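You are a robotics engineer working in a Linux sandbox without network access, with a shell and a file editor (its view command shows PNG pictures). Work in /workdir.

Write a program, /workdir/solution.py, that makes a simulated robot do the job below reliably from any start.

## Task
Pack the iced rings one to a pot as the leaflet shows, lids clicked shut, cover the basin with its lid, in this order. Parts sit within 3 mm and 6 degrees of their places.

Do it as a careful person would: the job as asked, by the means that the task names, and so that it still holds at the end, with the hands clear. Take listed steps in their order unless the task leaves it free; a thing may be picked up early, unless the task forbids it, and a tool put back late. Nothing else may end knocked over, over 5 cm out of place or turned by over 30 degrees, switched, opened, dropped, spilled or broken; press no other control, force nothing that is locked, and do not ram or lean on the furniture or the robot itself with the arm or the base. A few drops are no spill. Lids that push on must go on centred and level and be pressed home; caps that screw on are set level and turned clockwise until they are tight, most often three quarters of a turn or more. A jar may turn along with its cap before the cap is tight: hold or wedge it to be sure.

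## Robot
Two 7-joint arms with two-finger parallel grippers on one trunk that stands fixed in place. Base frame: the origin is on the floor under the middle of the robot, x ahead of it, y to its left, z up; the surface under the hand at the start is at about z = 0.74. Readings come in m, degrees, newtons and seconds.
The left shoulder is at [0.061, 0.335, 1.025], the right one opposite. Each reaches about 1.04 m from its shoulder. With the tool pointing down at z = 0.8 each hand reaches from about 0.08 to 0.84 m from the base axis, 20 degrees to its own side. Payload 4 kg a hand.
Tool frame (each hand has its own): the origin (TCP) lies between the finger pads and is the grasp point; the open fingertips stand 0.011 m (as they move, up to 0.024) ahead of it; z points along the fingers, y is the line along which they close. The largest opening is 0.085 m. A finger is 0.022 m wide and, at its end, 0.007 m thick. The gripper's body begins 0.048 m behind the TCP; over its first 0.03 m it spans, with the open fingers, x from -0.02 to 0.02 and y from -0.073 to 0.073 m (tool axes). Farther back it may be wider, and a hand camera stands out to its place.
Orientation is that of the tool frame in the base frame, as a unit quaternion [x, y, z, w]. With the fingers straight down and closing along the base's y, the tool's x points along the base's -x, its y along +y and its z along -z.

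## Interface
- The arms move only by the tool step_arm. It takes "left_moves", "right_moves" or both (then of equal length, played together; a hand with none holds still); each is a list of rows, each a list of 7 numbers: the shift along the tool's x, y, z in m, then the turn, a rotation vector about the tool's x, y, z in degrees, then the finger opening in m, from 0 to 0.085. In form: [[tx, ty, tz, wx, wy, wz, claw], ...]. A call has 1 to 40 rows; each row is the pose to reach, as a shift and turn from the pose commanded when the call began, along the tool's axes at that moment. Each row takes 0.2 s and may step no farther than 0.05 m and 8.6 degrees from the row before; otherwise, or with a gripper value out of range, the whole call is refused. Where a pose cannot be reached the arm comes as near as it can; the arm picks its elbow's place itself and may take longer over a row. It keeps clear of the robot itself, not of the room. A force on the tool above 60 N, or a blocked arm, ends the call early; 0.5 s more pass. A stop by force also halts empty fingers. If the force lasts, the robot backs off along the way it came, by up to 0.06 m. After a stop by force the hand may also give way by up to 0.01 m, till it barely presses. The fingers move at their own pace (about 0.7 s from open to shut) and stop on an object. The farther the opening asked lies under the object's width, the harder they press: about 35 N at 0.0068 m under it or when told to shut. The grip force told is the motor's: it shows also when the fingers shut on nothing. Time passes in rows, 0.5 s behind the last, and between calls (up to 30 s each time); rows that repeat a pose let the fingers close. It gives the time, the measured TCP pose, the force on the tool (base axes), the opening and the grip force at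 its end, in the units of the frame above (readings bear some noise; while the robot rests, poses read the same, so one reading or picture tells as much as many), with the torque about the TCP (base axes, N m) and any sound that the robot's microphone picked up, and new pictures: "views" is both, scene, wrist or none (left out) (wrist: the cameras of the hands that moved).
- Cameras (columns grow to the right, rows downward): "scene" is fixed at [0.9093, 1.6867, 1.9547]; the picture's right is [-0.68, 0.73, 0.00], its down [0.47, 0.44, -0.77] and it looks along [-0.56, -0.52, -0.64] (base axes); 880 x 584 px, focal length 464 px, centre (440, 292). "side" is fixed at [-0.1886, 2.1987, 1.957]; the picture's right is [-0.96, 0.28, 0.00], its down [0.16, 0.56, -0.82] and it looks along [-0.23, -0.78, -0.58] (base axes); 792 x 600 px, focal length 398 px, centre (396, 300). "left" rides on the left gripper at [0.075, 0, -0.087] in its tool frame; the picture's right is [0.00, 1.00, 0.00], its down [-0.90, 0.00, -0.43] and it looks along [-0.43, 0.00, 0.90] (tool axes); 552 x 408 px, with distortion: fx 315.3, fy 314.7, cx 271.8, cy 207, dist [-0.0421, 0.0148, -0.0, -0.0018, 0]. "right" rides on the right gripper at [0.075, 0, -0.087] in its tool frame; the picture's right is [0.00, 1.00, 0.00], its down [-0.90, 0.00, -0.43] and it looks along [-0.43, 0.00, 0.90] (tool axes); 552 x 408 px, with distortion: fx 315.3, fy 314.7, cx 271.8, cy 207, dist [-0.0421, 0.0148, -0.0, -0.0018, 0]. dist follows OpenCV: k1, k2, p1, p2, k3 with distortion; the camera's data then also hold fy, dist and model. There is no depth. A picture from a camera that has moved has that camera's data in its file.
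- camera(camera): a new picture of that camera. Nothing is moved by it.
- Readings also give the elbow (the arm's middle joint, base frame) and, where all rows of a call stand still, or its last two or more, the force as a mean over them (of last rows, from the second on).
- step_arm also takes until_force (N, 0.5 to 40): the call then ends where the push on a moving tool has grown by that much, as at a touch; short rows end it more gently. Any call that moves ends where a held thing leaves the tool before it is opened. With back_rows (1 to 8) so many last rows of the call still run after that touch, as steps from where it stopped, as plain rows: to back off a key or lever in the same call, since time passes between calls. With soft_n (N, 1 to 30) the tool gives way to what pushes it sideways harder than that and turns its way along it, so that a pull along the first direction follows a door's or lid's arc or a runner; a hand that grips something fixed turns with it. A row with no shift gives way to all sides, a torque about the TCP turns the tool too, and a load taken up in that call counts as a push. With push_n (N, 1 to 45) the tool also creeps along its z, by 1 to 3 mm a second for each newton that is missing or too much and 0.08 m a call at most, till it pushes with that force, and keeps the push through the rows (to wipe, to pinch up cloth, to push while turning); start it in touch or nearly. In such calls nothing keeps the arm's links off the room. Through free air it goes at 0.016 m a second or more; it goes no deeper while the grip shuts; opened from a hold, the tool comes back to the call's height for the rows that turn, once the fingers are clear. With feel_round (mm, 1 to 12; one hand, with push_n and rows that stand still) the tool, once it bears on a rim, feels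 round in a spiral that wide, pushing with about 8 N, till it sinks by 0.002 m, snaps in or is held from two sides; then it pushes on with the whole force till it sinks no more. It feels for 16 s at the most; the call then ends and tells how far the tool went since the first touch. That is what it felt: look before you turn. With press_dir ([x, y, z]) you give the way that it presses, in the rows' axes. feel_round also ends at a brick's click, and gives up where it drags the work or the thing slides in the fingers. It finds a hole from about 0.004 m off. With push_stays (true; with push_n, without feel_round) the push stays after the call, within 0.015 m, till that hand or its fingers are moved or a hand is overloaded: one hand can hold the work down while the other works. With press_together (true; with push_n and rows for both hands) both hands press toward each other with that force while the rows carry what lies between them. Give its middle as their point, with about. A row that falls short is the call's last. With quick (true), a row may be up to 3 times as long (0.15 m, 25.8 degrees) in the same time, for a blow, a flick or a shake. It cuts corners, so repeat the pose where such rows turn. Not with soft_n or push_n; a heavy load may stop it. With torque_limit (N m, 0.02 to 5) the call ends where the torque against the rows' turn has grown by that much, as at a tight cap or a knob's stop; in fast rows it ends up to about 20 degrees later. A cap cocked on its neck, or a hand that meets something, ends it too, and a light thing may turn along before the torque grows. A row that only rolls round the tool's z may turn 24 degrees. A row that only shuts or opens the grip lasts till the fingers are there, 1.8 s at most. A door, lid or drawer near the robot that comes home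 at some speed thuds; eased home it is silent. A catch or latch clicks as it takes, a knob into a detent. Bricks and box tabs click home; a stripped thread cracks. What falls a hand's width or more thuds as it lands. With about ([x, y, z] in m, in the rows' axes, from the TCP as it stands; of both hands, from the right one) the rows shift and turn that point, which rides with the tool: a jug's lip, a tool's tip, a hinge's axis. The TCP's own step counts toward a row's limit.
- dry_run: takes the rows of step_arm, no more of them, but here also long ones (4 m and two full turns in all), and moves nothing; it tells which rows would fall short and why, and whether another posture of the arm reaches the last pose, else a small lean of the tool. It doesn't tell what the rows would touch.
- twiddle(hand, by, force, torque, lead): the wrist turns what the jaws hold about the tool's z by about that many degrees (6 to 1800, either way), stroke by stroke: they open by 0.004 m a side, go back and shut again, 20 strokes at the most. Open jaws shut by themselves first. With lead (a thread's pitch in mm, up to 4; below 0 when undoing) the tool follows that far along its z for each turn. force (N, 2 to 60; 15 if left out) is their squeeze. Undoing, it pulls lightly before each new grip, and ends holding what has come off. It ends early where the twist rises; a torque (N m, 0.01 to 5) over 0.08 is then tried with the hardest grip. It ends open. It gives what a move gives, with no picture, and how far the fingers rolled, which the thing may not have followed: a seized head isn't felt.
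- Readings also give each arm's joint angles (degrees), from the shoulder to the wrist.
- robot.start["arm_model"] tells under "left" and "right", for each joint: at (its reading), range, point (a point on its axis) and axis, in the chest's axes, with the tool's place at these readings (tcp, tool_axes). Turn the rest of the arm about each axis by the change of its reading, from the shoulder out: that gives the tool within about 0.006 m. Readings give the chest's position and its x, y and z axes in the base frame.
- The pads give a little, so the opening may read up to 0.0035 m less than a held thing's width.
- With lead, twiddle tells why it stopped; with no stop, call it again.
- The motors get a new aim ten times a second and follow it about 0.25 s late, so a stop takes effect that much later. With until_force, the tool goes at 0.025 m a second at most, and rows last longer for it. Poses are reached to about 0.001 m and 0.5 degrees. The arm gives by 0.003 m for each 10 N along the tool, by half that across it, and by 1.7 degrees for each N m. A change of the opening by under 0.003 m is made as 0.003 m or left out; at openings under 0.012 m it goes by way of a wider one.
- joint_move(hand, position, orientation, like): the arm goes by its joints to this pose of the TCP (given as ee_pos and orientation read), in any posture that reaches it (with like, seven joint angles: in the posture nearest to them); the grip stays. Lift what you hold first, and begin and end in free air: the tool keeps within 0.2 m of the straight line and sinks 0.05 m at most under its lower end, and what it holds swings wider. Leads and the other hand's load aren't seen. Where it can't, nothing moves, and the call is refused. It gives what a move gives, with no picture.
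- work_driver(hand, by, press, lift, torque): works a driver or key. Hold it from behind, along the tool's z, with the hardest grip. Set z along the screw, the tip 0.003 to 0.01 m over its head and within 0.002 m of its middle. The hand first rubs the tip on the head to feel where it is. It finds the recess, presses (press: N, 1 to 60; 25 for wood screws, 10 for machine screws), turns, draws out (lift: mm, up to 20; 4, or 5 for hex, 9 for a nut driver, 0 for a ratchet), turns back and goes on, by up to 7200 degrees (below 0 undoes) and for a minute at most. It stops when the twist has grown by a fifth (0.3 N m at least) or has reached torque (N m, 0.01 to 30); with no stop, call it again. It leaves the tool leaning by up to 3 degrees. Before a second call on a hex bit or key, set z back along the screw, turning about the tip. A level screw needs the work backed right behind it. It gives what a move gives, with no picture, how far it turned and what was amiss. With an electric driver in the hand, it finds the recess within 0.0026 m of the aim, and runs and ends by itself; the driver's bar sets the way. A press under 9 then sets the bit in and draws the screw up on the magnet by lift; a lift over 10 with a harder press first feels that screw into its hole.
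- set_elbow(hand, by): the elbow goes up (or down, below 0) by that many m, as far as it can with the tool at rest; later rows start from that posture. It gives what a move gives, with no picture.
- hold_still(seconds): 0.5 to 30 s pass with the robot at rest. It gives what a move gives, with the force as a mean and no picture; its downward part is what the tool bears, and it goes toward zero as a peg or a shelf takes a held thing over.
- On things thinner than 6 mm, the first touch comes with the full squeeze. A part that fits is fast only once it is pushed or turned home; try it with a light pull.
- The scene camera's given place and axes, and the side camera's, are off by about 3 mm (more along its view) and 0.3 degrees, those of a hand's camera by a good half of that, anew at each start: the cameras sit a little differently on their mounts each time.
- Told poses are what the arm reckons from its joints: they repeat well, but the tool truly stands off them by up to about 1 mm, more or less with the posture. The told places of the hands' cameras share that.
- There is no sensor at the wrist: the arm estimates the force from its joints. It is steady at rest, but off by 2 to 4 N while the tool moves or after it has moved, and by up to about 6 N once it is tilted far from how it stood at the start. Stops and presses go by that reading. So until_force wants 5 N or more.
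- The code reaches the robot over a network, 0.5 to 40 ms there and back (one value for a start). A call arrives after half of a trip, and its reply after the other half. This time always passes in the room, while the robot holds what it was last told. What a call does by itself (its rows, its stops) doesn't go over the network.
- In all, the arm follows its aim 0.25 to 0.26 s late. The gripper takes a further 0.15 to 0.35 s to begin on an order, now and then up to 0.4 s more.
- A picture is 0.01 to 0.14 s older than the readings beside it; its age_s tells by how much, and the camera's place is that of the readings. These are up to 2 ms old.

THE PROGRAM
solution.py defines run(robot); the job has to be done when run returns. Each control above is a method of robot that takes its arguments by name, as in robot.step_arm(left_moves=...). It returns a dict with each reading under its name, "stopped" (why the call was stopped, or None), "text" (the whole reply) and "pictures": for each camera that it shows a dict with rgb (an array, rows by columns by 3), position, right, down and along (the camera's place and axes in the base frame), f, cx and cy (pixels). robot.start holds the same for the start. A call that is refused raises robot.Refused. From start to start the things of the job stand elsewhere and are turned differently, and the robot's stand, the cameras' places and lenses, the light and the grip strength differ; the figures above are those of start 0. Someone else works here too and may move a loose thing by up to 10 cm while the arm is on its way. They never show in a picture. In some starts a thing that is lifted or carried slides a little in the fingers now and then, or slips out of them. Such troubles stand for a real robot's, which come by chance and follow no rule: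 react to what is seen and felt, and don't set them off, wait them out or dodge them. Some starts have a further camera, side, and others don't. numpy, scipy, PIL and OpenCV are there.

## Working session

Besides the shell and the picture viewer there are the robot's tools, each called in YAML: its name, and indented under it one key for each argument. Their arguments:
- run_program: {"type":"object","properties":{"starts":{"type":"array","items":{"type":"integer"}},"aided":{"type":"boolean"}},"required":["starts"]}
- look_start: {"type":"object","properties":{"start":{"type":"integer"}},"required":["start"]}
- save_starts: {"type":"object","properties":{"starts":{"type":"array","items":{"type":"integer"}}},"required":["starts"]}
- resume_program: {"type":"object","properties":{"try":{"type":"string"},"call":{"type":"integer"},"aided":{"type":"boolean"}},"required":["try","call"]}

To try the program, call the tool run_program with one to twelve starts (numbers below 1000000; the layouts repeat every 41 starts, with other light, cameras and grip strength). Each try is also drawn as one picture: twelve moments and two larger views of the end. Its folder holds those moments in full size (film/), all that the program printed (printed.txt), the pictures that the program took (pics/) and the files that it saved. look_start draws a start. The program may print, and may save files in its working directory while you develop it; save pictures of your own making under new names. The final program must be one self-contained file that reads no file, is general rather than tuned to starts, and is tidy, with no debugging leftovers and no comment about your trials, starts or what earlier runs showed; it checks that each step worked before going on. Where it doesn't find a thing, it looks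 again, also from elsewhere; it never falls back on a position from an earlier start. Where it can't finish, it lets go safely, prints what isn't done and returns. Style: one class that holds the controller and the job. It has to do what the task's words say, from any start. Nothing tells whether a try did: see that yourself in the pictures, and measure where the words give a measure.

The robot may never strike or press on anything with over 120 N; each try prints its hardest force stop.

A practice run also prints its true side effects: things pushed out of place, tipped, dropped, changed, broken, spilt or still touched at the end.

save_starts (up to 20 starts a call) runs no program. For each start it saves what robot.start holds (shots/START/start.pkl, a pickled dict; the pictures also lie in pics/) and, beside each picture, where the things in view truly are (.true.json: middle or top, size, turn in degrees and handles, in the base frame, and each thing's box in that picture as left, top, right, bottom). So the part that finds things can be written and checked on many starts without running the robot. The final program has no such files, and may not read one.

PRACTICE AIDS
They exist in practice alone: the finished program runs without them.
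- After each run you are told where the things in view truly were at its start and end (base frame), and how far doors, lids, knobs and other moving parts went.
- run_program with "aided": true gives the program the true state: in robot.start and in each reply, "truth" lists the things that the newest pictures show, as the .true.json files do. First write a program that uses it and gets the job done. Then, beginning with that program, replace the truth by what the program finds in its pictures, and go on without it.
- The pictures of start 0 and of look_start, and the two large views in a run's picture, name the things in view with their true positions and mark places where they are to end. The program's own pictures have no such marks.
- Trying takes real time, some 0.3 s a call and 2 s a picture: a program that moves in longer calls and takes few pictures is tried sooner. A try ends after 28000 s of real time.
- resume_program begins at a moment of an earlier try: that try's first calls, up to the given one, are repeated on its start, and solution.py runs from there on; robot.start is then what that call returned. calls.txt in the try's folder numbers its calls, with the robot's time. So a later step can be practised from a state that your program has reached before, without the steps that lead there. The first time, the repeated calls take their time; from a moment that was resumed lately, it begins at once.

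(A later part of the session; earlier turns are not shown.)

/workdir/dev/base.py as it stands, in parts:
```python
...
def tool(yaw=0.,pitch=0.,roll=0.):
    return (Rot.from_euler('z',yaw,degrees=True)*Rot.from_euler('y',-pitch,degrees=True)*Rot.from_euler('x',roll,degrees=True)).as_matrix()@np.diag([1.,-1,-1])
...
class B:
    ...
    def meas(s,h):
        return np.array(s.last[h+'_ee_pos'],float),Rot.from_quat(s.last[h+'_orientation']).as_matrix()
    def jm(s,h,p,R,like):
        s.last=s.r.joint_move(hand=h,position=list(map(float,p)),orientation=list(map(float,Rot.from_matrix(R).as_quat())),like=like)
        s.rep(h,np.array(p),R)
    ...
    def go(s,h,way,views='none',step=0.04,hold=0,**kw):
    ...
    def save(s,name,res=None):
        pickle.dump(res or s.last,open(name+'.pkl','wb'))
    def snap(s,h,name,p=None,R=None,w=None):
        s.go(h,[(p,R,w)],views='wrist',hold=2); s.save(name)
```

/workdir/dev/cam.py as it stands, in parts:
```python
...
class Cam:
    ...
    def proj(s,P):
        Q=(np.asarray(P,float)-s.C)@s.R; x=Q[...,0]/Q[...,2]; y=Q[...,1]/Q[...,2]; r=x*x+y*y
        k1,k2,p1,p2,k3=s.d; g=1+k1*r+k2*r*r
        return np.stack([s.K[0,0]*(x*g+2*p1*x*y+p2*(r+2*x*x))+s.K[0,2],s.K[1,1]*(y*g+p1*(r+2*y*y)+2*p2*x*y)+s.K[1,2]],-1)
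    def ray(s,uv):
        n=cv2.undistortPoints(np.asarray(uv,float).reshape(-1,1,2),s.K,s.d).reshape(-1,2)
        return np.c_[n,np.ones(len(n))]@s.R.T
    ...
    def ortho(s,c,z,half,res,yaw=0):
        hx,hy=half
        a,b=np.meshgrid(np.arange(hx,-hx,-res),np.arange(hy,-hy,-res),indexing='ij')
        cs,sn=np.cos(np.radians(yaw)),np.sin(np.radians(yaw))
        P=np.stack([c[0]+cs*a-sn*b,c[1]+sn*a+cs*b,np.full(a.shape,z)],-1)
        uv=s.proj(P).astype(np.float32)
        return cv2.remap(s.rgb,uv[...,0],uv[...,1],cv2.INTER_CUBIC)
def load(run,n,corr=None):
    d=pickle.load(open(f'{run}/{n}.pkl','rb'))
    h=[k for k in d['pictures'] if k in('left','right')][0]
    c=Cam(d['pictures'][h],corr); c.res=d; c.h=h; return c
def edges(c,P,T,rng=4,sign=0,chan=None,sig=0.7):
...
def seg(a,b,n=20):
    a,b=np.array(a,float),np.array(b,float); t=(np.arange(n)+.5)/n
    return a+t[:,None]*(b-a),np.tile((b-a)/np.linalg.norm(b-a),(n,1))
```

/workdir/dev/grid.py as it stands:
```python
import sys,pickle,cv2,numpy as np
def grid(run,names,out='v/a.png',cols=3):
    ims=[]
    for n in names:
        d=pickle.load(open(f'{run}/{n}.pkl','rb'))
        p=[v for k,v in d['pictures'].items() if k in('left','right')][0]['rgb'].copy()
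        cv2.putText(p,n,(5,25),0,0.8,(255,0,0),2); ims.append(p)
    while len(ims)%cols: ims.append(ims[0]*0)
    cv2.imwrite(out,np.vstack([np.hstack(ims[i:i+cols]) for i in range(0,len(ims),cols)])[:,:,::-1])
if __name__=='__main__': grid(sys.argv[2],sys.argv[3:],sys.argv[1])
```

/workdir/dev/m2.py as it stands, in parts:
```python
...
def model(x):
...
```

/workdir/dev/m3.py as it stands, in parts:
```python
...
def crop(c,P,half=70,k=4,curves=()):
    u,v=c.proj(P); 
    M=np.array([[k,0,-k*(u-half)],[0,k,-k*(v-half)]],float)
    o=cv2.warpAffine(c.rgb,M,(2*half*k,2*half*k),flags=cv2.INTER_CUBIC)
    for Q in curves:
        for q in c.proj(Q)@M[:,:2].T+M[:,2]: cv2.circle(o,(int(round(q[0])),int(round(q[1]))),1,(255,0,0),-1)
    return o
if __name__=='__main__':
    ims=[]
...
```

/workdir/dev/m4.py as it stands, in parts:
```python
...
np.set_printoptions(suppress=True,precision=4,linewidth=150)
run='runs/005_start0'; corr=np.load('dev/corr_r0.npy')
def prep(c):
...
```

View /workdir/v/b.png

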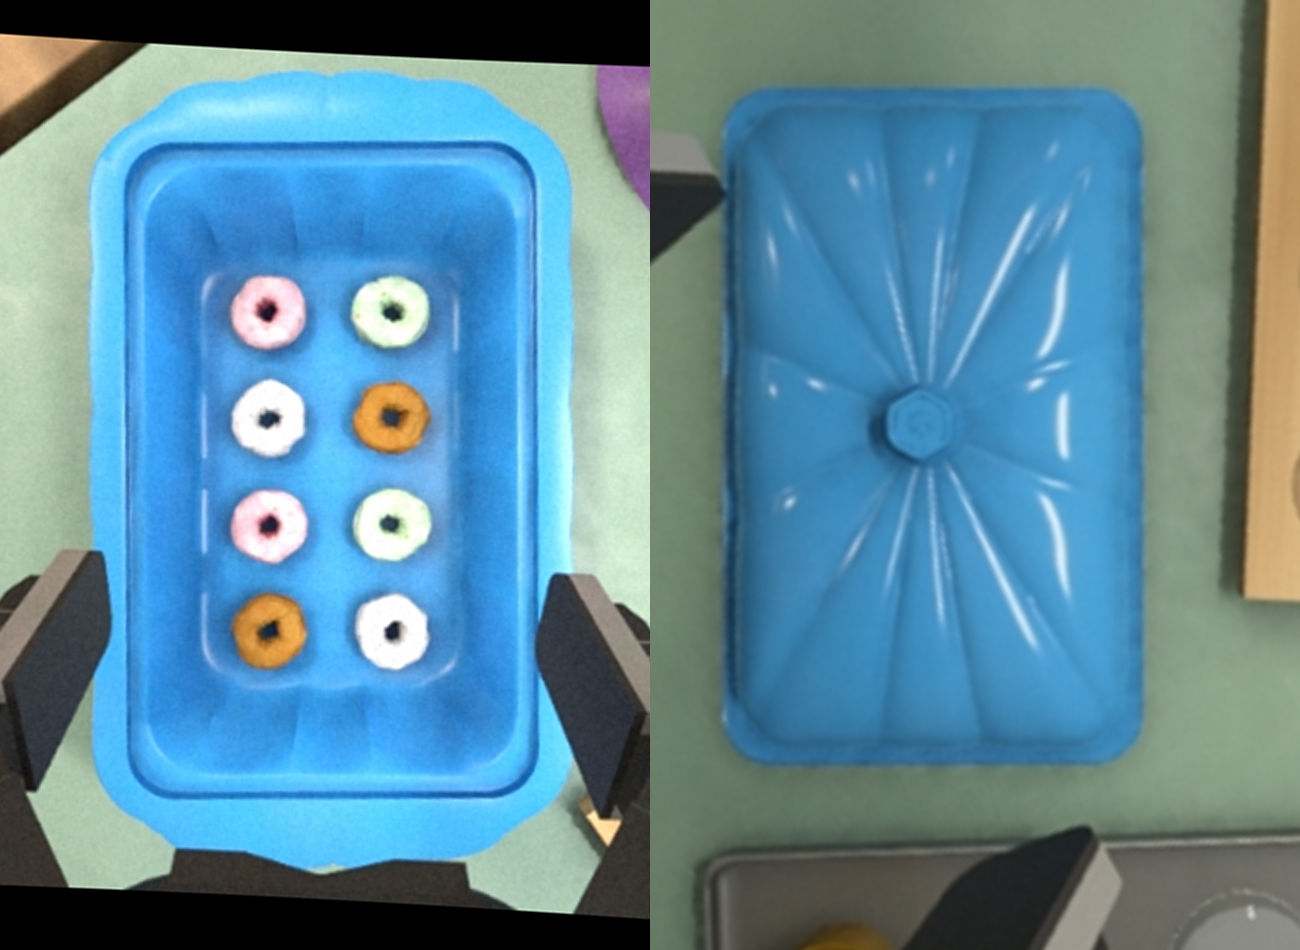

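```bash
cd /workdir; cat >> dev/cam.py <<'E'
def rrect(a,b,r,step=0.005):
    P=[];T=[]
    for k,(sx,sy) in enumerate([(1,1),(-1,1),(-1,-1),(1,-1)]):
        t=np.radians(90*k+(np.arange(5)+.5)*18)
        P.append(np.c_[sx*(a-r)+r*np.cos(t),sy*(b-r)+r*np.sin(t),0*t]);T.append(np.c_[-np.sin(t),np.cos(t),0*t])
    for p,q,n in [((a,r-b),(a,b-r),24),((a-r,b),(r-a,b),40),((-a,b-r),(-a,r-b),24),((r-a,-b),(a-r,-b),40)]:
        A,B=seg((*p,0),(*q,0),n);P.append(A);T.append(B)
    return np.vstack(P),np.vstack(T)
def place(PT,x,y,yaw,z):
    R=Rot.from_euler('z',yaw).as_matrix(); return PT[0]@R.T+[x,y,z],PT[1]@R.T
def notfinger(c,uv):
    dark=cv2.erode(c.rgb.max(2),np.ones((15,15),np.uint8))<85
    iu=np.clip(uv.round().astype(int),0,[551,407]); return ~((dark[iu[:,1],iu[:,0]])&(iu[:,1]>235))
E
cat > dev/m6.py <<'E'
import sys; sys.path.insert(0,'dev')
from cam import *
np.set_printoptions(suppress=True,precision=4,linewidth=150)
run='runs/005_start0'; corr=np.load('dev/corr_r0.npy')
def fit(pics,x,model,sign,chan,corr=None,rngs=(10,6,3,2,2),th=3):
    n0=len(x); x=np.r_[x,np.zeros(6)] if corr is None else np.array(x)
    cam=lambda p,x:Cam(p,x[n0:] if corr is None else corr)
    for rng in rngs:
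        P,T=model(x); obs=[]
        for p in pics:
            c=cam(p,x); uv,n,st=edges(c,P,T,rng,sign,chan); obs.append((uv,n,(st>th)&notfinger(c,uv)))
        def res(x):
            P,_=model(x)
            return np.concatenate([((cam(p,x).proj(P)-uv)*n).sum(1)[ok] for p,(uv,n,ok) in zip(pics,obs)]+([x[n0:n0+3]/0.002*2,x[n0+3:]/0.003*2] if corr is None else []))
        s=least_squares(res,x,loss='cauchy',f_scale=rng*.2,x_scale=1e-3); x=s.x
    print(x,np.median(np.abs(s.fun)),len(s.fun)); 
    ims=[]
    for p in pics:
        im=p['rgb'].copy()
        for q in cam(p,x).proj(model(x)[0]): cv2.circle(im,(int(round(q[0])),int(round(q[1]))),0,(255,0,0),-1)
        ims.append(im)
    return x,ims
if __name__=='__main__':
    L=[load(run,n).res['pictures']['left'] for n in['l0','l1','l2','l3','l4']]
    for z in(.795,.805):
        x,i1=fit(L,[.592,.475,np.radians(53),z,.131*(1.04-z)/.235,.082*(1.04-z)/.235,.015],lambda x:place(rrect(*x[4:7]),*x[:4]),1,[0,.5,.5])
    R=[load(run,n).res['pictures']['right'] for n in['r8','r9','r10','r11']]
    x,i2=fit(R,[.471,.082,np.radians(90),.742,.135,.083,.015],lambda x:place(rrect(*x[4:7]),*x[:4]),1,[1,0,-1],corr)
    def hexa(x):
        a=np.radians(np.arange(7)*60)+x[2]; V=np.c_[x[0]+x[4]*np.cos(a),x[1]+x[4]*np.sin(a),np.full(7,x[3])]
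        S=[seg(V[i],V[i+1],6) for i in range(6)]; return np.vstack([s[0] for s in S]),np.vstack([s[1] for s in S])
    # knob by triangulation
    A=[];b=[]
    for n,uv in[('r8',(1351-1104,1051-816)),('r9',(242,1427-1224)),('r10',(784-552,1445-1224)),('r11',(1350-1104,1456-1224))]:
        c=load(run,n,corr); d=c.ray([uv])[0]; d/=np.linalg.norm(d); M=np.eye(3)-np.outer(d,d); A.append(M); b.append(M@c.C)
    k=np.linalg.lstsq(np.vstack(A),np.concatenate(b),rcond=None)[0]; print('knob',k)
    ims=i1+i2
    cv2.imwrite('v/a.png',np.vstack([np.hstack(ims[i:i+3]) for i in(0,3,6)])[:,:,::-1])
    from m3 import crop
    cv2.imwrite('v/b.png',np.hstack([cv2.resize(load(run,'r11',corr).ortho(k,k[2],(.028,.028),.0001,0),(560,560)),crop(load(run,'r10',corr),k,35,8),crop(load(run,'r17',corr),[.727,-.211,.774],93,3)[:560,:560].repeat(1,0).copy() if 0 else cv2.resize(crop(load(run,'r17',corr),[.727,-.211,.774],93,3),(560,560))])[:,:,::-1])
E
python3 dev/m6.py
```

```text
[ 0.5917  0.4739  0.9171  0.7976  0.1379  0.0867  0.0209 -0.003   0.0022 -0.0053 -0.0039  0.0026  0.0123] 0.13228324600298036 679
[ 0.5917  0.4739  0.9172  0.7975  0.1379  0.0867  0.0209 -0.003   0.0022 -0.0052 -0.0039  0.0027  0.0122] 0.13775987746600363 679
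[0.4615 0.0845 1.5723 0.7434 0.1349 0.0808 0.0206] 0.24535805978425287 349
knob [0.4587 0.0845 0.7867]
```

View /workdir/v/a.png

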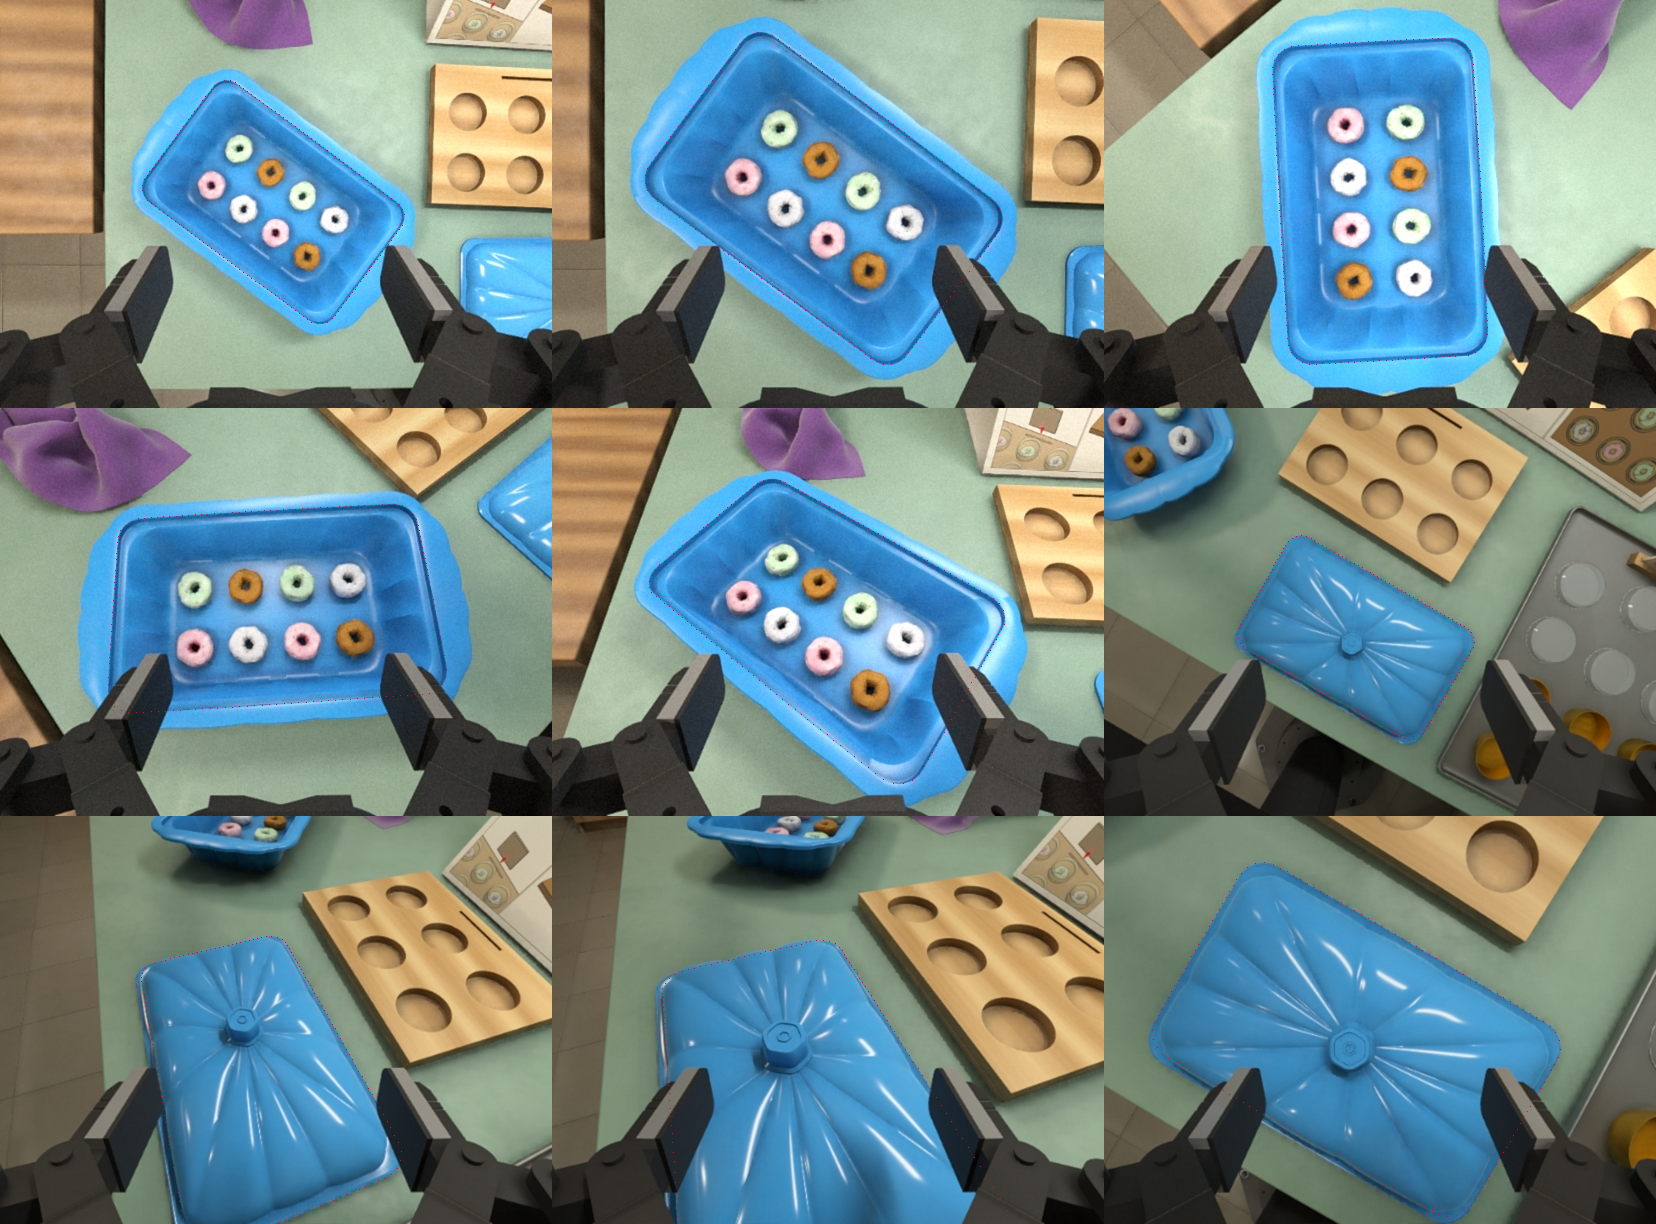

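View /workdir/v/b.png

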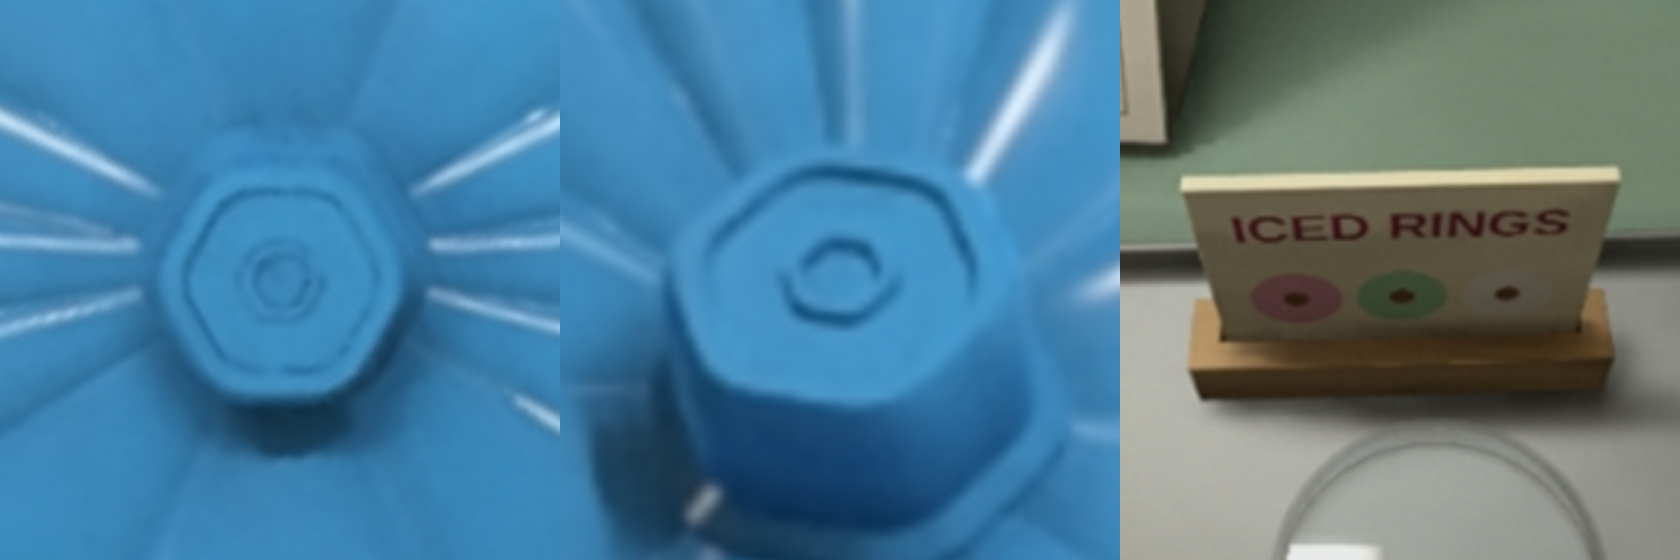

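```bash
cd /workdir; cat > dev/e2.py <<'E'
def run(robot):
    b=B(robot)
    T=robot.start['truth']
    b.jm('right',[0.45,-0.2,1.0],tool(0,10),[0,15,0,100,0,55,0])
    def th(n): 
        t=b.last['truth']; t=t['things'] if isinstance(t,dict) else t
        return [x for x in t if x['name']==n]
    b.snap('right','a0',[0.66,-0.21,0.88],tool(0,45))
    sg=th('flavour sign')[0]; print(sg)
    c=np.array(sg['centre']); R=tool(sg['yaw']+90,45)
    g=c+[0,0,0.018]-R[:,2]*0.003
    b.snap('right','a1',g+[0,0,.05]-R[:,2]*.02,R); print(th('flavour sign'))
    b.snap('right','a2',g,R)
    for w in(0.078,0.074,0.0685):
        b.go('right',[(None,None,w)],hold=4)
    b.snap('right','a3',g+[0,0,0.05],R); print(th('flavour sign'))
    b.go('right',[(None,None,0.0655)],hold=4)
    b.snap('right','a4'); print(th('flavour sign'))
    b.go('right',[(g+[0,0,0.02],R,None)],hold=3)
    b.go('right',[(g+[0,0,-0.002],R,None,.003)],until_force=6)
    b.snap('right','a5'); print(th('flavour sign'))
    b.go('right',[(None,None,0.085)],hold=4)
    b.snap('right','a6',g+[0,0,0.06],R); print(th('flavour sign'))
E
cat dev/base.py dev/e2.py > solution.py
```

```text
(no output)
```

run_program:
  starts: [0]
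  aided: true

```text
start 0: the program ran to its end; ended at 31 s after 15 calls; force stops 0; side effects: none; picture: runs/006_start0/film.png
truly, at the start (base frame, m): filling board middle [0.67, 0.081, 0.748], turned -92.0 degrees; biscuit pot middle [0.424, -0.135, 0.756], turned -88.0 degrees; iced ring middle [0.552, 0.472, 0.75], turned 143.0 degrees; biscuit pot middle [0.427, -0.221, 0.756], turned -88.0 degrees; iced ring middle [0.663, 0.519, 0.75], turned -167.0 degrees; biscuit pot middle [0.43, -0.307, 0.756], turned -88.0 degrees; iced ring middle [0.584, 0.514, 0.75], turned -117.0 degrees; biscuit pot middle [0.503, -0.132, 0.756], turned -88.0 degrees; iced ring middle [0.569, 0.395, 0.75], turned -67.0 degrees; biscuit pot middle [0.506, -0.218, 0.756], turned -88.0 degrees; iced ring middle [0.615, 0.555, 0.75], turned -17.0 degrees; biscuit pot middle [0.509, -0.304, 0.756], turned -88.0 degrees; iced ring middle [0.6, 0.436, 0.75], turned 33.0 degrees; flavour sign middle [0.727, -0.211, 0.774], turned -88.0 degrees; pot lid middle [0.582, -0.13, 0.752], turned -88.0 degrees; pot lid middle [0.585, -0.216, 0.752], turned -88.0 degrees
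truly, at the end (base frame, m): filling board middle [0.67, 0.081, 0.748], turned -92.0 degrees; biscuit pot middle [0.424, -0.135, 0.756], turned -88.0 degrees; iced ring middle [0.552, 0.472, 0.75], turned 143.0 degrees; biscuit pot middle [0.427, -0.221, 0.756], turned -88.0 degrees; iced ring middle [0.663, 0.519, 0.75], turned -167.0 degrees; biscuit pot middle [0.43, -0.307, 0.756], turned -88.0 degrees; iced ring middle [0.584, 0.514, 0.75], turned -117.0 degrees; biscuit pot middle [0.503, -0.132, 0.756], turned -88.0 degrees; iced ring middle [0.569, 0.395, 0.75], turned -67.0 degrees; biscuit pot middle [0.506, -0.218, 0.756], turned -88.0 degrees; iced ring middle [0.615, 0.555, 0.75], turned -17.0 degrees; biscuit pot middle [0.509, -0.304, 0.756], turned -88.0 degrees; iced ring middle [0.6, 0.436, 0.75], turned 33.0 degrees; flavour sign middle [0.727, -0.211, 0.774], turned -89.0 degrees; pot lid middle [0.582, -0.13, 0.752], turned -88.0 degrees; pot lid middle [0.585, -0.216, 0.752], turned -88.0 degrees
03, 0.06], 'yaw': -88.0, 'tilt': 0, 'foot_top_z': [0.744, 0.804]}
r t 12.3 p [ 0.7106 -0.2121  0.8584] err [-0.1 -0.5  0.1] ang 0.32 F [-1.8, 0.7, -0.7] w 0.0851 0.1 q [ 32  43  27 107  27 -13 -46]  
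[{'name': 'flavour sign', 'centre': [0.727, -0.211, 0.774], 'size': [0.07, 0.003, 0.06], 'yaw': -88.0, 'tilt': 0, 'foot_top_z': [0.744, 0.804]}]
r t 13.6 p [ 0.7252 -0.2102  0.7937] err [ 0.3  0.9 -0.4] ang 0.11 F [-0.4, 1.1, 0.2] w 0.0851 0.0 q [ 32  53  28 105  22 -20 -45]  
r t 15.5 p [ 0.7251 -0.2103  0.7937] err [-0.1 -0.1  0. ] ang 0.0 F [-0.3, 1.2, 0.2] w 0.0784 0.1 q [ 32  53  28 105  22 -20 -45]  
r t 17.0 p [ 0.7251 -0.2103  0.7937] err [0. 0. 0.] ang 0.0 F [-0.4, 1.1, 0.2] w 0.0742 0.1 q [ 32  53  28 105  22 -20 -45]  
r t 18.9 p [ 0.7251 -0.2103  0.7937] err [0. 0. 0.] ang 0.0 F [-0.5, 1.2, 0.3] w 0.0701 4.0 q [ 32  53  28 105  22 -20 -45]  
r t 20.2 p [ 0.7243 -0.2115  0.8447] err [-0.6 -0.4  0.6] ang 0.11 F [-0.2, 1.2, -0.8] w 0.0701 3.8 q [ 30  46  25 105  26 -13 -45]  
[{'name': 'flavour sign', 'centre': [0.727, -0.212, 0.825], 'size': [0.07, 0.003, 0.06], 'yaw': -88.0, 'tilt': 0, 'foot_top_z': [0.795, 0.855]}]
r t 22.1 p [ 0.7244 -0.2114  0.8447] err [0.1 0.1 0. ] ang 0.0 F [-0.3, 1.1, -0.8] w 0.0701 18.9 q [ 30  46  25 105  26 -13 -45]  
r t 23.2 p [ 0.7244 -0.2114  0.8447] err [0. 0. 0.] ang 0.0 F [-0.2, 1.1, -0.9] w 0.0701 18.0 q [ 30  46  25 105  26 -13 -45]  
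[{'name': 'flavour sign', 'centre': [0.727, -0.212, 0.825], 'size': [0.07, 0.003, 0.06], 'yaw': -88.0, 'tilt': 0, 'foot_top_z': [0.795, 0.855]}]
r t 24.6 p [ 0.7255 -0.2112  0.8138] err [ 0.6 -0.1 -0.3] ang 0.11 F [-0.7, 1.8, -0.5] w 0.0701 18.3 q [ 31  50  27 105  23 -17 -44]  
r t 26.7 p [ 0.725  -0.2111  0.7938] err [ 0.1 -0.   1.7] ang 0.41 F [-0.9, -0.3, 2.2] w 0.0701 18.7 q [ 33  53  29 105  23 -19 -46]  
r t 27.8 p [ 0.725  -0.2111  0.7938] err [0. 0. 0.] ang 0.0 F [-0.8, -0.3, 2.7] w 0.0701 18.6 q [ 33  53  29 105  23 -19 -46]  
[{'name': 'flavour sign', 'centre': [0.727, -0.211, 0.774], 'size': [0.07, 0.003, 0.06], 'yaw': -89.0, 'tilt': 0, 'foot_top_z': [0.744, 0.804]}]
r t 29.7 p [ 0.7248 -0.211   0.792 ] err [-0.2  0.1 -1.8] ang 0.0 F [-1.3, 0.3, -1.4] w 0.0851 0.1 q [ 33  53  29 105  23 -20 -46]  
r t 31.0 p [ 0.7245 -0.2111  0.8542] err [-0.4 -0.   0.1] ang 0.24 F [-1.4, 0.3, -1.3] w 0.0851 0.0 q [ 30  44  25 104  27 -11 -46]  
[{'name': 'flavour sign', 'centre': [0.727, -0.211, 0.774], 'size': [0.07, 0.003, 0.06], 'yaw': -89.0, 'tilt': 0, 'foot_top_z': [0.744, 0.804]}]
```

```bash
cd /workdir; cat >> dev/base.py <<'E'
def ahead(w):
    s=(w/2-0.007)/0.055; return 0.011+0.055*(np.sqrt(1-s*s)-0.766)
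def corner(w): return np.array([-0.011,0,ahead(w)])
def tcp(pt,R,w): return np.array(pt,float)-R@corner(w)
def th(b,n,near=None):
    t=b.last['truth']; t=t['things'] if isinstance(t,dict) else t
    t=[x for x in t if x['name']==n]
    return t if near is None else min(t,key=lambda x:np.linalg.norm(np.array(x['centre'][:2])-near[:2]))
def well(b,i,j):
    t=th(b,'filling board')[0]; a=np.radians(t['yaw']+90); x=(-.05,.03)[i]; y=.08*j
    return np.array(t['centre'][:2])+[np.cos(a)*x-np.sin(a)*y,np.sin(a)*x+np.cos(a)*y]
E
cat > dev/e3.py <<'E'
def run(robot):
    b=B(robot); Z=np.array([0,0,1.])
    b.jm('left',[0.42,0.5,1.0],tool(0,10),[0,15,0,100,0,55,0])
    b.jm('right',[0.45,-0.2,1.0],tool(0,10),[0,15,0,100,0,55,0])
    R=tool(0,30); p=np.array([.503,-.132,.761])
    b.snap('right','a0',tcp(p,R,.052)+.05*Z,R,.068)
    p[:2]=th(b,'biscuit pot',p)['centre'][:2]
    b.go('right',[(tcp(p,R,.052),R,None,.01)],hold=2)
    b.go('right',[(None,None,.049)],hold=5)
    b.snap('right','a1',tcp(p,R,.052)+.07*Z,R); print(th(b,'biscuit pot',p))
    R=tool(25,30)
    for k in range(2):
        q=np.r_[well(b,0,-1),.762]
        b.snap('right',f'a2{k}',tcp(q,R,.052)+(.05,.02)[k]*Z,R); print(q,th(b,'biscuit pot',q))
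    b.go('right',[(tcp(q,R,.052)-.004*Z,R,None,.003)],until_force=6)
    b.snap('right','a3'); print(th(b,'biscuit pot',q))
    b.go('right',[(None,None,.064)],hold=4)
    b.snap('right','a4',tcp(q,R,.052)+.04*Z,R); pot=th(b,'biscuit pot',q); print(pot)
    b.go('right',[(tcp(q,R,.052)+.12*Z,R,None),([.55,-.2,.9],tool(0,30),None)])
    R=tool(-37,25); p=np.array([.584,.514,.747])
    b.snap('left','b0',tcp(p,R,.036)+.1*Z,R,.05)
    b.go('left',[(tcp(p,R,.036),R,None,.01)],hold=2,views='wrist'); b.save('b00')
    b.go('left',[(None,None,.034)],hold=5); print(th(b,'iced ring',p))
    b.go('left',[(None,None,.031)],hold=5)
    b.snap('left','b1',tcp(p,R,.036)+.1*Z,R); print(th(b,'iced ring',p))
    R=tool(-30,25); q=np.r_[pot['centre'][:2],pot['foot_top_z'][1]+.002]
    b.snap('left','b2',tcp(q,R,.036)+.075*Z,R); print(th(b,'iced ring',q))
    b.snap('left','b3',tcp(q,R,.036),R); print(th(b,'iced ring',q))
    b.go('left',[(None,None,.046)],hold=5)
    b.snap('left','b4',tcp(q,R,.036)+.04*Z,R); print(th(b,'iced ring',q),th(b,'biscuit pot',q))
    b.go('left',[([.5,.45,.95],tool(0,20),.085)])
    R=tool(0,30); p=np.array([.582,-.130,.747])
    b.snap('right','c0',tcp(p,R,.058)+.05*Z,R,.072)
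    b.go('right',[(tcp(p,R,.058),R,None,.01)],hold=2)
    b.go('right',[(None,None,.054)],hold=5)
    b.snap('right','c1',tcp(p,R,.058)+.07*Z,R); print(th(b,'pot lid',p))
    R=tool(25,30); q[2]=pot['foot_top_z'][1]+.003
    b.snap('right','c2',tcp(q,R,.058)+.03*Z,R); print(th(b,'pot lid',q))
    b.snap('right','c3',tcp(q,R,.058)+.004*Z,R); print(th(b,'pot lid',q))
    for k in range(10):
        b.go('right',[(b.meas('right')[0]-.002*Z,R,None,.001)],hold=2,views='wrist'); print(th(b,'pot lid',q))
        if b.last['right_contact_force'][2]>25: break
    b.save('c4')
    b.go('right',[(None,None,.068)],hold=4)
    b.snap('right','c5',tcp(q,R,.058)+.05*Z,R); print(th(b,'pot lid',q),th(b,'biscuit pot',q),th(b,'iced ring',q))
E
cat dev/base.py dev/e3.py > solution.py
```

```text
(no output)
```

run_program:
  starts: [0]
  aided: true

```text
start 0: the program ran to its end; ended at 89 s after 41 calls; force stops 0; side effects: none; picture: runs/007_start0/film.png
truly, at the start (base frame, m): filling board middle [0.67, 0.081, 0.748], turned -92.0 degrees; biscuit pot middle [0.424, -0.135, 0.756], turned -88.0 degrees; iced ring middle [0.552, 0.472, 0.75], turned 143.0 degrees; biscuit pot middle [0.427, -0.221, 0.756], turned -88.0 degrees; iced ring middle [0.663, 0.519, 0.75], turned -167.0 degrees; biscuit pot middle [0.43, -0.307, 0.756], turned -88.0 degrees; iced ring middle [0.584, 0.514, 0.75], turned -117.0 degrees; biscuit pot middle [0.503, -0.132, 0.756], turned -88.0 degrees; iced ring middle [0.569, 0.395, 0.75], turned -67.0 degrees; biscuit pot middle [0.506, -0.218, 0.756], turned -88.0 degrees; iced ring middle [0.615, 0.555, 0.75], turned -17.0 degrees; biscuit pot middle [0.509, -0.304, 0.756], turned -88.0 degrees; iced ring middle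 [0.6, 0.436, 0.75], turned 33.0 degrees; flavour sign middle [0.727, -0.211, 0.774], turned -88.0 degrees; pot lid middle [0.582, -0.13, 0.752], turned -88.0 degrees; pot lid middle [0.585, -0.216, 0.752], turned -88.0 degrees
truly, at the end (base frame, m): filling board middle [0.67, 0.081, 0.748], turned -92.0 degrees; biscuit pot middle [0.424, -0.135, 0.756], turned -88.0 degrees; iced ring middle [0.552, 0.471, 0.75], turned 143.0 degrees; biscuit pot middle [0.427, -0.221, 0.756], turned -88.0 degrees; iced ring middle [0.663, 0.519, 0.75], turned -167.0 degrees; biscuit pot middle [0.43, -0.307, 0.756], turned -88.0 degrees; iced ring middle [0.619, 0.003, 0.758], turned -104.0 degrees; biscuit pot middle [0.618, 0.004, 0.759], turned -64.0 degrees; iced ring middle [0.569, 0.395, 0.75], turned -67.0 degrees; biscuit pot middle [0.506, -0.218, 0.756], turned -88.0 degrees; iced ring middle [0.615, 0.556, 0.75], turned -17.0 degrees; biscuit pot middle [0.509, -0.304, 0.756], turned -88.0 degrees; iced ring middle [0.6, 0.436, 0.75], turned 33.0 degrees; flavour sign middle [0.727, -0.211, 0.774], turned -88.0 degrees; pot lid middle [0.618, 0.004, 0.775], turned -63.0 degrees; pot lid middle [0.585, -0.216, 0.752], turned -88.0 degrees
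5, 0.5, -0.6] w 0.0592 20.5 q [ 32  47  -2  96  39   9 -45]  
{'name': 'pot lid', 'centre': [0.617, 0.003, 0.775], 'size': [0.059, 0.059, 0.016], 'yaw': -63.0, 'tilt': 1, 'foot_top_z': [0.767, 0.784]}
r t 77.3 p [0.617  0.0039 0.7923] err [0.3 0.6 1.4] ang 0.16 F [-2.0, 0.4, 2.8] w 0.0592 19.5 q [ 31  47  -3  96  39   9 -44]  
{'name': 'pot lid', 'centre': [0.618, 0.004, 0.775], 'size': [0.059, 0.059, 0.016], 'yaw': -63.0, 'tilt': 0, 'foot_top_z': [0.767, 0.783]}
r t 78.9 p [0.617  0.0039 0.7922] err [0.  0.  1.9] ang 0.21 F [-1.7, 0.7, 3.9] w 0.0592 20.2 q [ 31  47  -2  96  39   9 -44]  
{'name': 'pot lid', 'centre': [0.618, 0.004, 0.775], 'size': [0.059, 0.059, 0.016], 'yaw': -63.0, 'tilt': 0, 'foot_top_z': [0.767, 0.783]}
r t 80.4 p [0.6173 0.004  0.7921] err [0.3 0.1 1.9] ang 0.29 F [-2.6, -0.1, 6.7] w 0.0592 19.9 q [ 31  47  -3  96  39   8 -44]  
{'name': 'pot lid', 'centre': [0.618, 0.004, 0.775], 'size': [0.059, 0.059, 0.016], 'yaw': -63.0, 'tilt': 1, 'foot_top_z': [0.766, 0.783]}
r t 81.9 p [0.6177 0.0043 0.7919] err [0.4 0.3 1.8] ang 0.11 F [-3.6, -0.8, 9.3] w 0.0592 19.8 q [ 31  47  -3  96  39   9 -44]  
{'name': 'pot lid', 'centre': [0.618, 0.004, 0.775], 'size': [0.059, 0.059, 0.016], 'yaw': -63.0, 'tilt': 1, 'foot_top_z': [0.766, 0.783]}
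r t 83.4 p [0.6177 0.0041 0.7918] err [ 0.  -0.2  1.9] ang 0.33 F [-3.5, -0.4, 11.7] w 0.0592 20.6 q [ 31  47  -2  96  39   8 -44]  
{'name': 'pot lid', 'centre': [0.618, 0.004, 0.774], 'size': [0.059, 0.059, 0.016], 'yaw': -63.0, 'tilt': 1, 'foot_top_z': [0.766, 0.783]}
r t 84.9 p [0.6181 0.0043 0.7916] err [0.4 0.2 1.8] ang 0.42 F [-4.1, -0.9, 14.4] w 0.0592 20.9 q [ 31  47  -3  96  39  10 -44]  
{'name': 'pot lid', 'centre': [0.619, 0.004, 0.774], 'size': [0.059, 0.059, 0.016], 'yaw': -63.0, 'tilt': 1, 'foot_top_z': [0.766, 0.783]}
r t 87.5 p [0.6178 0.004  0.7928] err [-0.3 -0.3  1.2] ang 0.11 F [-1.0, 1.2, -0.1] w 0.0678 0.0 q [ 31  47  -3  96  38  10 -44]  
r t 88.8 p [0.616  0.0018 0.8352] err [ -0.9  -1.2 -12. ] ang 0.6 F [-1.6, 0.5, -1.5] w 0.0678 0.1 q [ 27  43  -9  95  37  16 -40]  
{'name': 'pot lid', 'centre': [0.618, 0.004, 0.775], 'size': [0.059, 0.059, 0.016], 'yaw': -63.0, 'tilt': 0, 'foot_top_z': [0.767, 0.783]} {'name': 'biscuit pot', 'centre': [0.618, 0.004, 0.759], 'size': [0.053, 0.052, 0.025], 'yaw': -64.0, 'tilt': 0, 'foot_top_z': [0.747, 0.772]} {'name': 'iced ring', 'centre': [0.619, 0.003, 0.758], 'size': [0.037, 0.037, 0.015], 'yaw': -104.0, 'tilt': 0, 'foot_top_z': [0.751, 0.766]}
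```

```bash
cd /workdir; sed -e "s/'size': \[[^]]*\], //g" -e "s/'name': //g" runs/007_start0/printed.txt | cut -c1-330 | head -56; python3 dev/grid.py v/a.png runs/007_start0 a1 a21 a4 b00 b1 b3 b4 c1 c2 c3 c4 c5
```

```text
l t 9.7 p [0.4205 0.5002 0.9994] err [ 0.5  0.2 -0.6] ang 0.26 F [-1.8, -0.6, 0.9] w 0.0851 0.1 q [-31   9  -2 106  -6  56  32]  
r t 18.3 p [ 0.4499 -0.2002  1.0003] err [-0.1 -0.2  0.3] ang 0.27 F [-1.6, 0.9, -0.8] w 0.0851 0.0 q [ 21  10   0 105   4  56 -23]  
r t 20.2 p [ 0.5018 -0.1319  0.8341] err [-0.5  0.1 -0.1] ang 0.33 F [-0.3, 0.8, -0.5] w 0.0685 0.2 q [ 56  33  30 125  31   1 -65]  
r t 22.1 p [ 0.5031 -0.132   0.7844] err [0.8 0.  0.2] ang 0.37 F [-1.3, 0.2, -1.2] w 0.0685 0.0 q [ 59  42  34 126  28  -9 -66]  
r t 24.3 p [ 0.5031 -0.1319  0.7846] err [0.  0.1 0.2] ang 0.0 F [-1.2, 0.4, -0.8] w 0.0515 5.8 q [ 59  42  34 126  28  -9 -66]  
r t 25.6 p [ 0.5024 -0.1324  0.8539] err [ 0.1 -0.4 -0.3] ang 0.19 F [-0.3, 0.6, -1.4] w 0.0515 6.2 q [ 55  30  28 124  30   5 -63]  
{'biscuit pot', 'centre': [0.502, -0.132, 0.826], 'yaw': -88.0, 'tilt': 0, 'foot_top_z': [0.813, 0.839]}
r t 27.5 p [0.6163 0.0032 0.8354] err [-0.3  0.7  0.2] ang 0.22 F [-0.9, 0.7, -1.2] w 0.0515 5.0 q [ 28  43  -7  95  34  15 -38]  
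[0.6172385  0.00279371 0.762     ] {'biscuit pot', 'centre': [0.617, 0.003, 0.807], 'yaw': -63.0, 'tilt': 0, 'foot_top_z': [0.795, 0.82]}
r t 28.6 p [0.6156 0.0026 0.8048] err [-1.   0.1 -0.4] ang 0.22 F [-0.6, 1.3, -1.1] w 0.0515 5.6 q [ 31  46  -3  96  35  10 -40]  
[0.6172385  0.00279371 0.762     ] {'biscuit pot', 'centre': [0.616, 0.003, 0.777], 'yaw': -63.0, 'tilt': 0, 'foot_top_z': [0.764, 0.789]}
r t 31.0 p [0.6175 0.003  0.7863] err [0.9 0.5 5.1] ang 0.33 F [-1.9, 1.3, -1.1] w 0.0512 7.5 q [ 32  48   0  97  34   7 -40] stopped in row 8 (right hand): the force on the tool changed by as much as was asked; the commanded pose now lies on the row's line, as far along as the tool got ["stopped in row 8 (right hand): the force
r t 32.1 p [0.6165 0.0031 0.7862] err [-1.   0.1 -0.1] ang 0.77 F [-1.8, 1.3, -0.8] w 0.0512 6.8 q [ 32  48  -1  96  34   8 -41]  
{'biscuit pot', 'centre': [0.616, 0.003, 0.76], 'yaw': -63.0, 'tilt': 0, 'foot_top_z': [0.747, 0.773]}
r t 34.0 p [0.6165 0.0031 0.7862] err [0. 0. 0.] ang 0.0 F [-1.7, 1.3, -0.8] w 0.0643 0.1 q [ 32  48  -1  96  34   8 -41]  
r t 35.1 p [0.6167 0.0023 0.8261] err [ 0.1 -0.2  0.9] ang 0.33 F [-1.4, 0.2, 0.0] w 0.0643 0.0 q [ 29  43  -5  96  34  12 -38]  
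{'biscuit pot', 'centre': [0.617, 0.003, 0.759], 'yaw': -63.0, 'tilt': 0, 'foot_top_z': [0.747, 0.772]}
r t 37.2 p [ 0.5502 -0.2013  0.8993] err [ 0.2 -1.3 -0.7] ang 0.68 F [-1.1, 0.2, -1.1] w 0.0643 0.1 q [ 26  23   7 119  31  12 -48]  
l t 39.3 p [0.5849 0.514  0.8731] err [0.6 0.2 0.8] ang 0.09 F [-0.6, -2.9, -0.4] w 0.0506 0.0 q [-43  39 -18  92 -19  41  80]  
l t 42.5 p [0.5837 0.5137 0.7721] err [-0.6 -0.1 -0.2] ang 0.17 F [-0.5, -0.5, 1.7] w 0.0506 0.1 q [-44  50 -19  96 -19  28  86]  
l t 44.6 p [0.5836 0.5136 0.7719] err [-0.1 -0.1 -0.2] ang 0.11 F [-1.8, -1.1, 0.1] w 0.0365 9.2 q [-44  50 -19  96 -19  28  86]  
{'iced ring', 'centre': [0.583, 0.513, 0.751], 'yaw': -116.0, 'tilt': 0, 'foot_top_z': [0.743, 0.758]}
l t 46.7 p [0.5836 0.5136 0.7719] err [0. 0. 0.] ang 0.0 F [-1.8, -1.1, 0.1] w 0.0365 19.0 q [-44  50 -19  96 -19  28  86]  
l t 48.2 p [0.5842 0.5131 0.8721] err [-0.1 -0.7 -0.2] ang 0.09 F [-0.8, 0.4, -1.1] w 0.0365 19.8 q [-44  39 -18  93 -18  40  80]  
{'iced ring', 'centre': [0.584, 0.513, 0.851], 'yaw': -116.0, 'tilt': 0, 'foot_top_z': [0.843, 0.858]}
l t 51.7 p [0.6173 0.0027 0.8734] err [-0.  -0.1 -0.9] ang 0.51 F [-0.3, -2.3, -0.3] w 0.0365 20.0 q [ 38  40  12  89 -16  27  13]  
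{'iced ring', 'centre': [0.617, 0.003, 0.852], 'yaw': -110.0, 'tilt': 0, 'foot_top_z': [0.844, 0.859]}
l t 53.0 p [0.617  0.0031 0.7994] err [-0.3  0.3  0.1] ang 0.33 F [-0.9, -2.1, -0.3] w 0.0365 19.3 q [ 35  46   8  92 -18  18  14]  
{'iced ring', 'centre': [0.617, 0.003, 0.778], 'yaw': -109.0, 'tilt': 0, 'foot_top_z': [0.77, 0.785]}
l t 55.1 p [0.617  0.0031 0.7994] err [0. 0. 0.] ang 0.0 F [-0.9, -2.1, -0.3] w 0.0461 0.1 q [ 35  46   8  92 -18  18  14]  
l t 56.3 p [0.6174 0.0026 0.8395] err [ 0.1 -0.2  0.2] ang 0.33 F [-2.3, -2.5, -0.4] w 0.0461 0.0 q [ 36  43  10  90 -17  23  13]  
{'iced ring', 'centre': [0.617, 0.002, 0.758], 'yaw': -105.0, 'tilt': 0, 'foot_top_z': [0.751, 0.766]} {'biscuit pot', 'centre': [0.617, 0.003, 0.759], 'yaw': -63.0, 'tilt': 0, 'foot_top_z': [0.747, 0.772]}
l t 59.9 p [0.5033 0.4502 0.9491] err [ 3.3  0.2 -0.9] ang 0.59 F [-1.5, -1.7, -0.1] w 0.0851 0.0 q [ -7  15  16 113 -20  36  37]  
r t 61.4 p [ 0.582  -0.1303  0.819 ] err [ 0.1 -0.3 -0.2] ang 0.31 F [-1.2, 0.6, -1.2] w 0.0723 0.1 q [ 42  39  20 112  30   4 -59]  
r t 63.3 p [ 0.5819 -0.1304  0.7697] err [ 0.  -0.4  0.5] ang 0.29 F [-0.1, 0.3, -0.5] w 0.0723 0.0 q [ 45  46  24 113  28  -3 -60]  
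r t 65.7 p [ 0.5819 -0.1304  0.7697] err [0. 0. 0.] ang 0.0 F [-0.1, 0.3, -0.4] w 0.0592 20.6 q [ 45  46  24 113  28  -3 -60]  
r t 67.0 p [ 0.5824 -0.1305  0.8389] err [ 0.5 -0.5 -0.3] ang 0.34 F [-1.4, 1.3, 0.2] w 0.0592 20.4 q [ 38  36  15 111  35   9 -62]  
{'pot lid', 'centre': [0.583, -0.131, 0.821], 'yaw': -88.0, 'tilt': 1, 'foot_top_z': [0.813, 0.83]}
r t 68.7 p [0.6166 0.0033 0.8272] err [-0.3  0.3  0. ] ang 0.39 F [-2.4, 0.1, -1.1] w 0.0592 20.8 q [ 28  44  -8  95  38  15 -42]  
{'pot lid', 'centre': [0.617, 0.003, 0.81], 'yaw': -63.0, 'tilt': 1, 'foot_top_z': [0.801, 0.818]}
r t 69.8 p [0.6163 0.0032 0.8007] err [-0.6  0.2 -0.5] ang 0.21 F [-1.9, 0.7, 0.3] w 0.0592 20.5 q [ 30  46  -3  96  39  10 -44]  
{'pot lid', 'centre': [0.617, 0.003, 0.783], 'yaw': -63.0, 'tilt': 1, 'foot_top_z': [0.775, 0.792]}
r t 71.3 p [0.6167 0.0031 0.7986] err [ 0.4 -0.1 -0.1] ang 0.21 F [-2.6, 0.3, 0.0] w 0.0592 20.6 q [ 31  46  -3  96  39   9 -44]  
{'pot lid', 'centre': [0.617, 0.003, 0.781], 'yaw': -63.0, 'tilt': 1, 'foot_top_z': [0.773, 0.79]}
r t 72.8 p [0.617  0.003  0.7968] err [ 0.3 -0.1  0.2] ang 0.46 F [-2.3, 0.8, 0.0] w 0.0592 20.0 q [ 30  47  -4  96  39   9 -44]  
{'pot lid', 'centre': [0.617, 0.003, 0.779], 'yaw': -63.0, 'tilt': 1, 'foot_top_z': [0.771, 0.788]}
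r t 74.3 p [0.6167 0.0034 0.7949] err [-0.3  0.4  0.1] ang 0.32 F [-1.8, 0.5, -0.7] w 0.0592 19.9 q [ 30  47  -4  96  39  10 -44]  
{'pot lid', 'centre': [0.617, 0.003, 0.777], 'yaw': -63.0, 'tilt': 1, 'foot_top_z': [0.769, 0.786]}
r t 75.8 p [0.6167 0.0033 0.7929] err [ 0.  -0.1  0. ] ang 0.38 F [-1.5, 0.5, -0.6] w 0.0592 20.5 q [ 32  47  -2  96  39   9 -45]  
{'pot lid', 'centre': [0.617, 0.003, 0.775], 'yaw': -63.0, 'tilt': 1, 'foot_top_z': [0.767, 0.784]}
r t 77.3 p [0.617  0.0039 0.7923] err [0.3 0.6 1.4] ang 0.16 F [-2.0, 0.4, 2.8] w 0.0592 19.5 q [ 31  47  -3  96  39   9 -44]  
{'pot lid', 'centre': [0.618, 0.004, 0.775], 'yaw': -63.0, 'tilt': 0, 'foot_top_z': [0.767, 0.783]}
r t 78.9 p [0.617  0.0039 0.7922] err [0.  0.  1.9] ang 0.21 F [-1.7, 0.7, 3.9] w 0.0592 20.2 q [ 31  47  -2  96  39   9 -44]  
{'pot lid', 'centre': [0.618, 0.004, 0.775], 'yaw': -63.0, 'tilt': 0, 'foot_top_z': [0.767, 0.783]}
r t 80.4 p [0.6173 0.004  0.7921] err [0.3 0.1 1.9] ang 0.29 F [-2.6, -0.1, 6.7] w 0.0592 19.9 q [ 31  47  -3  96  39   8 -44]  
{'pot lid', 'centre': [0.618, 0.004, 0.775], 'yaw': -63.0, 'tilt': 1, 'foot_top_z': [0.766, 0.783]}
```

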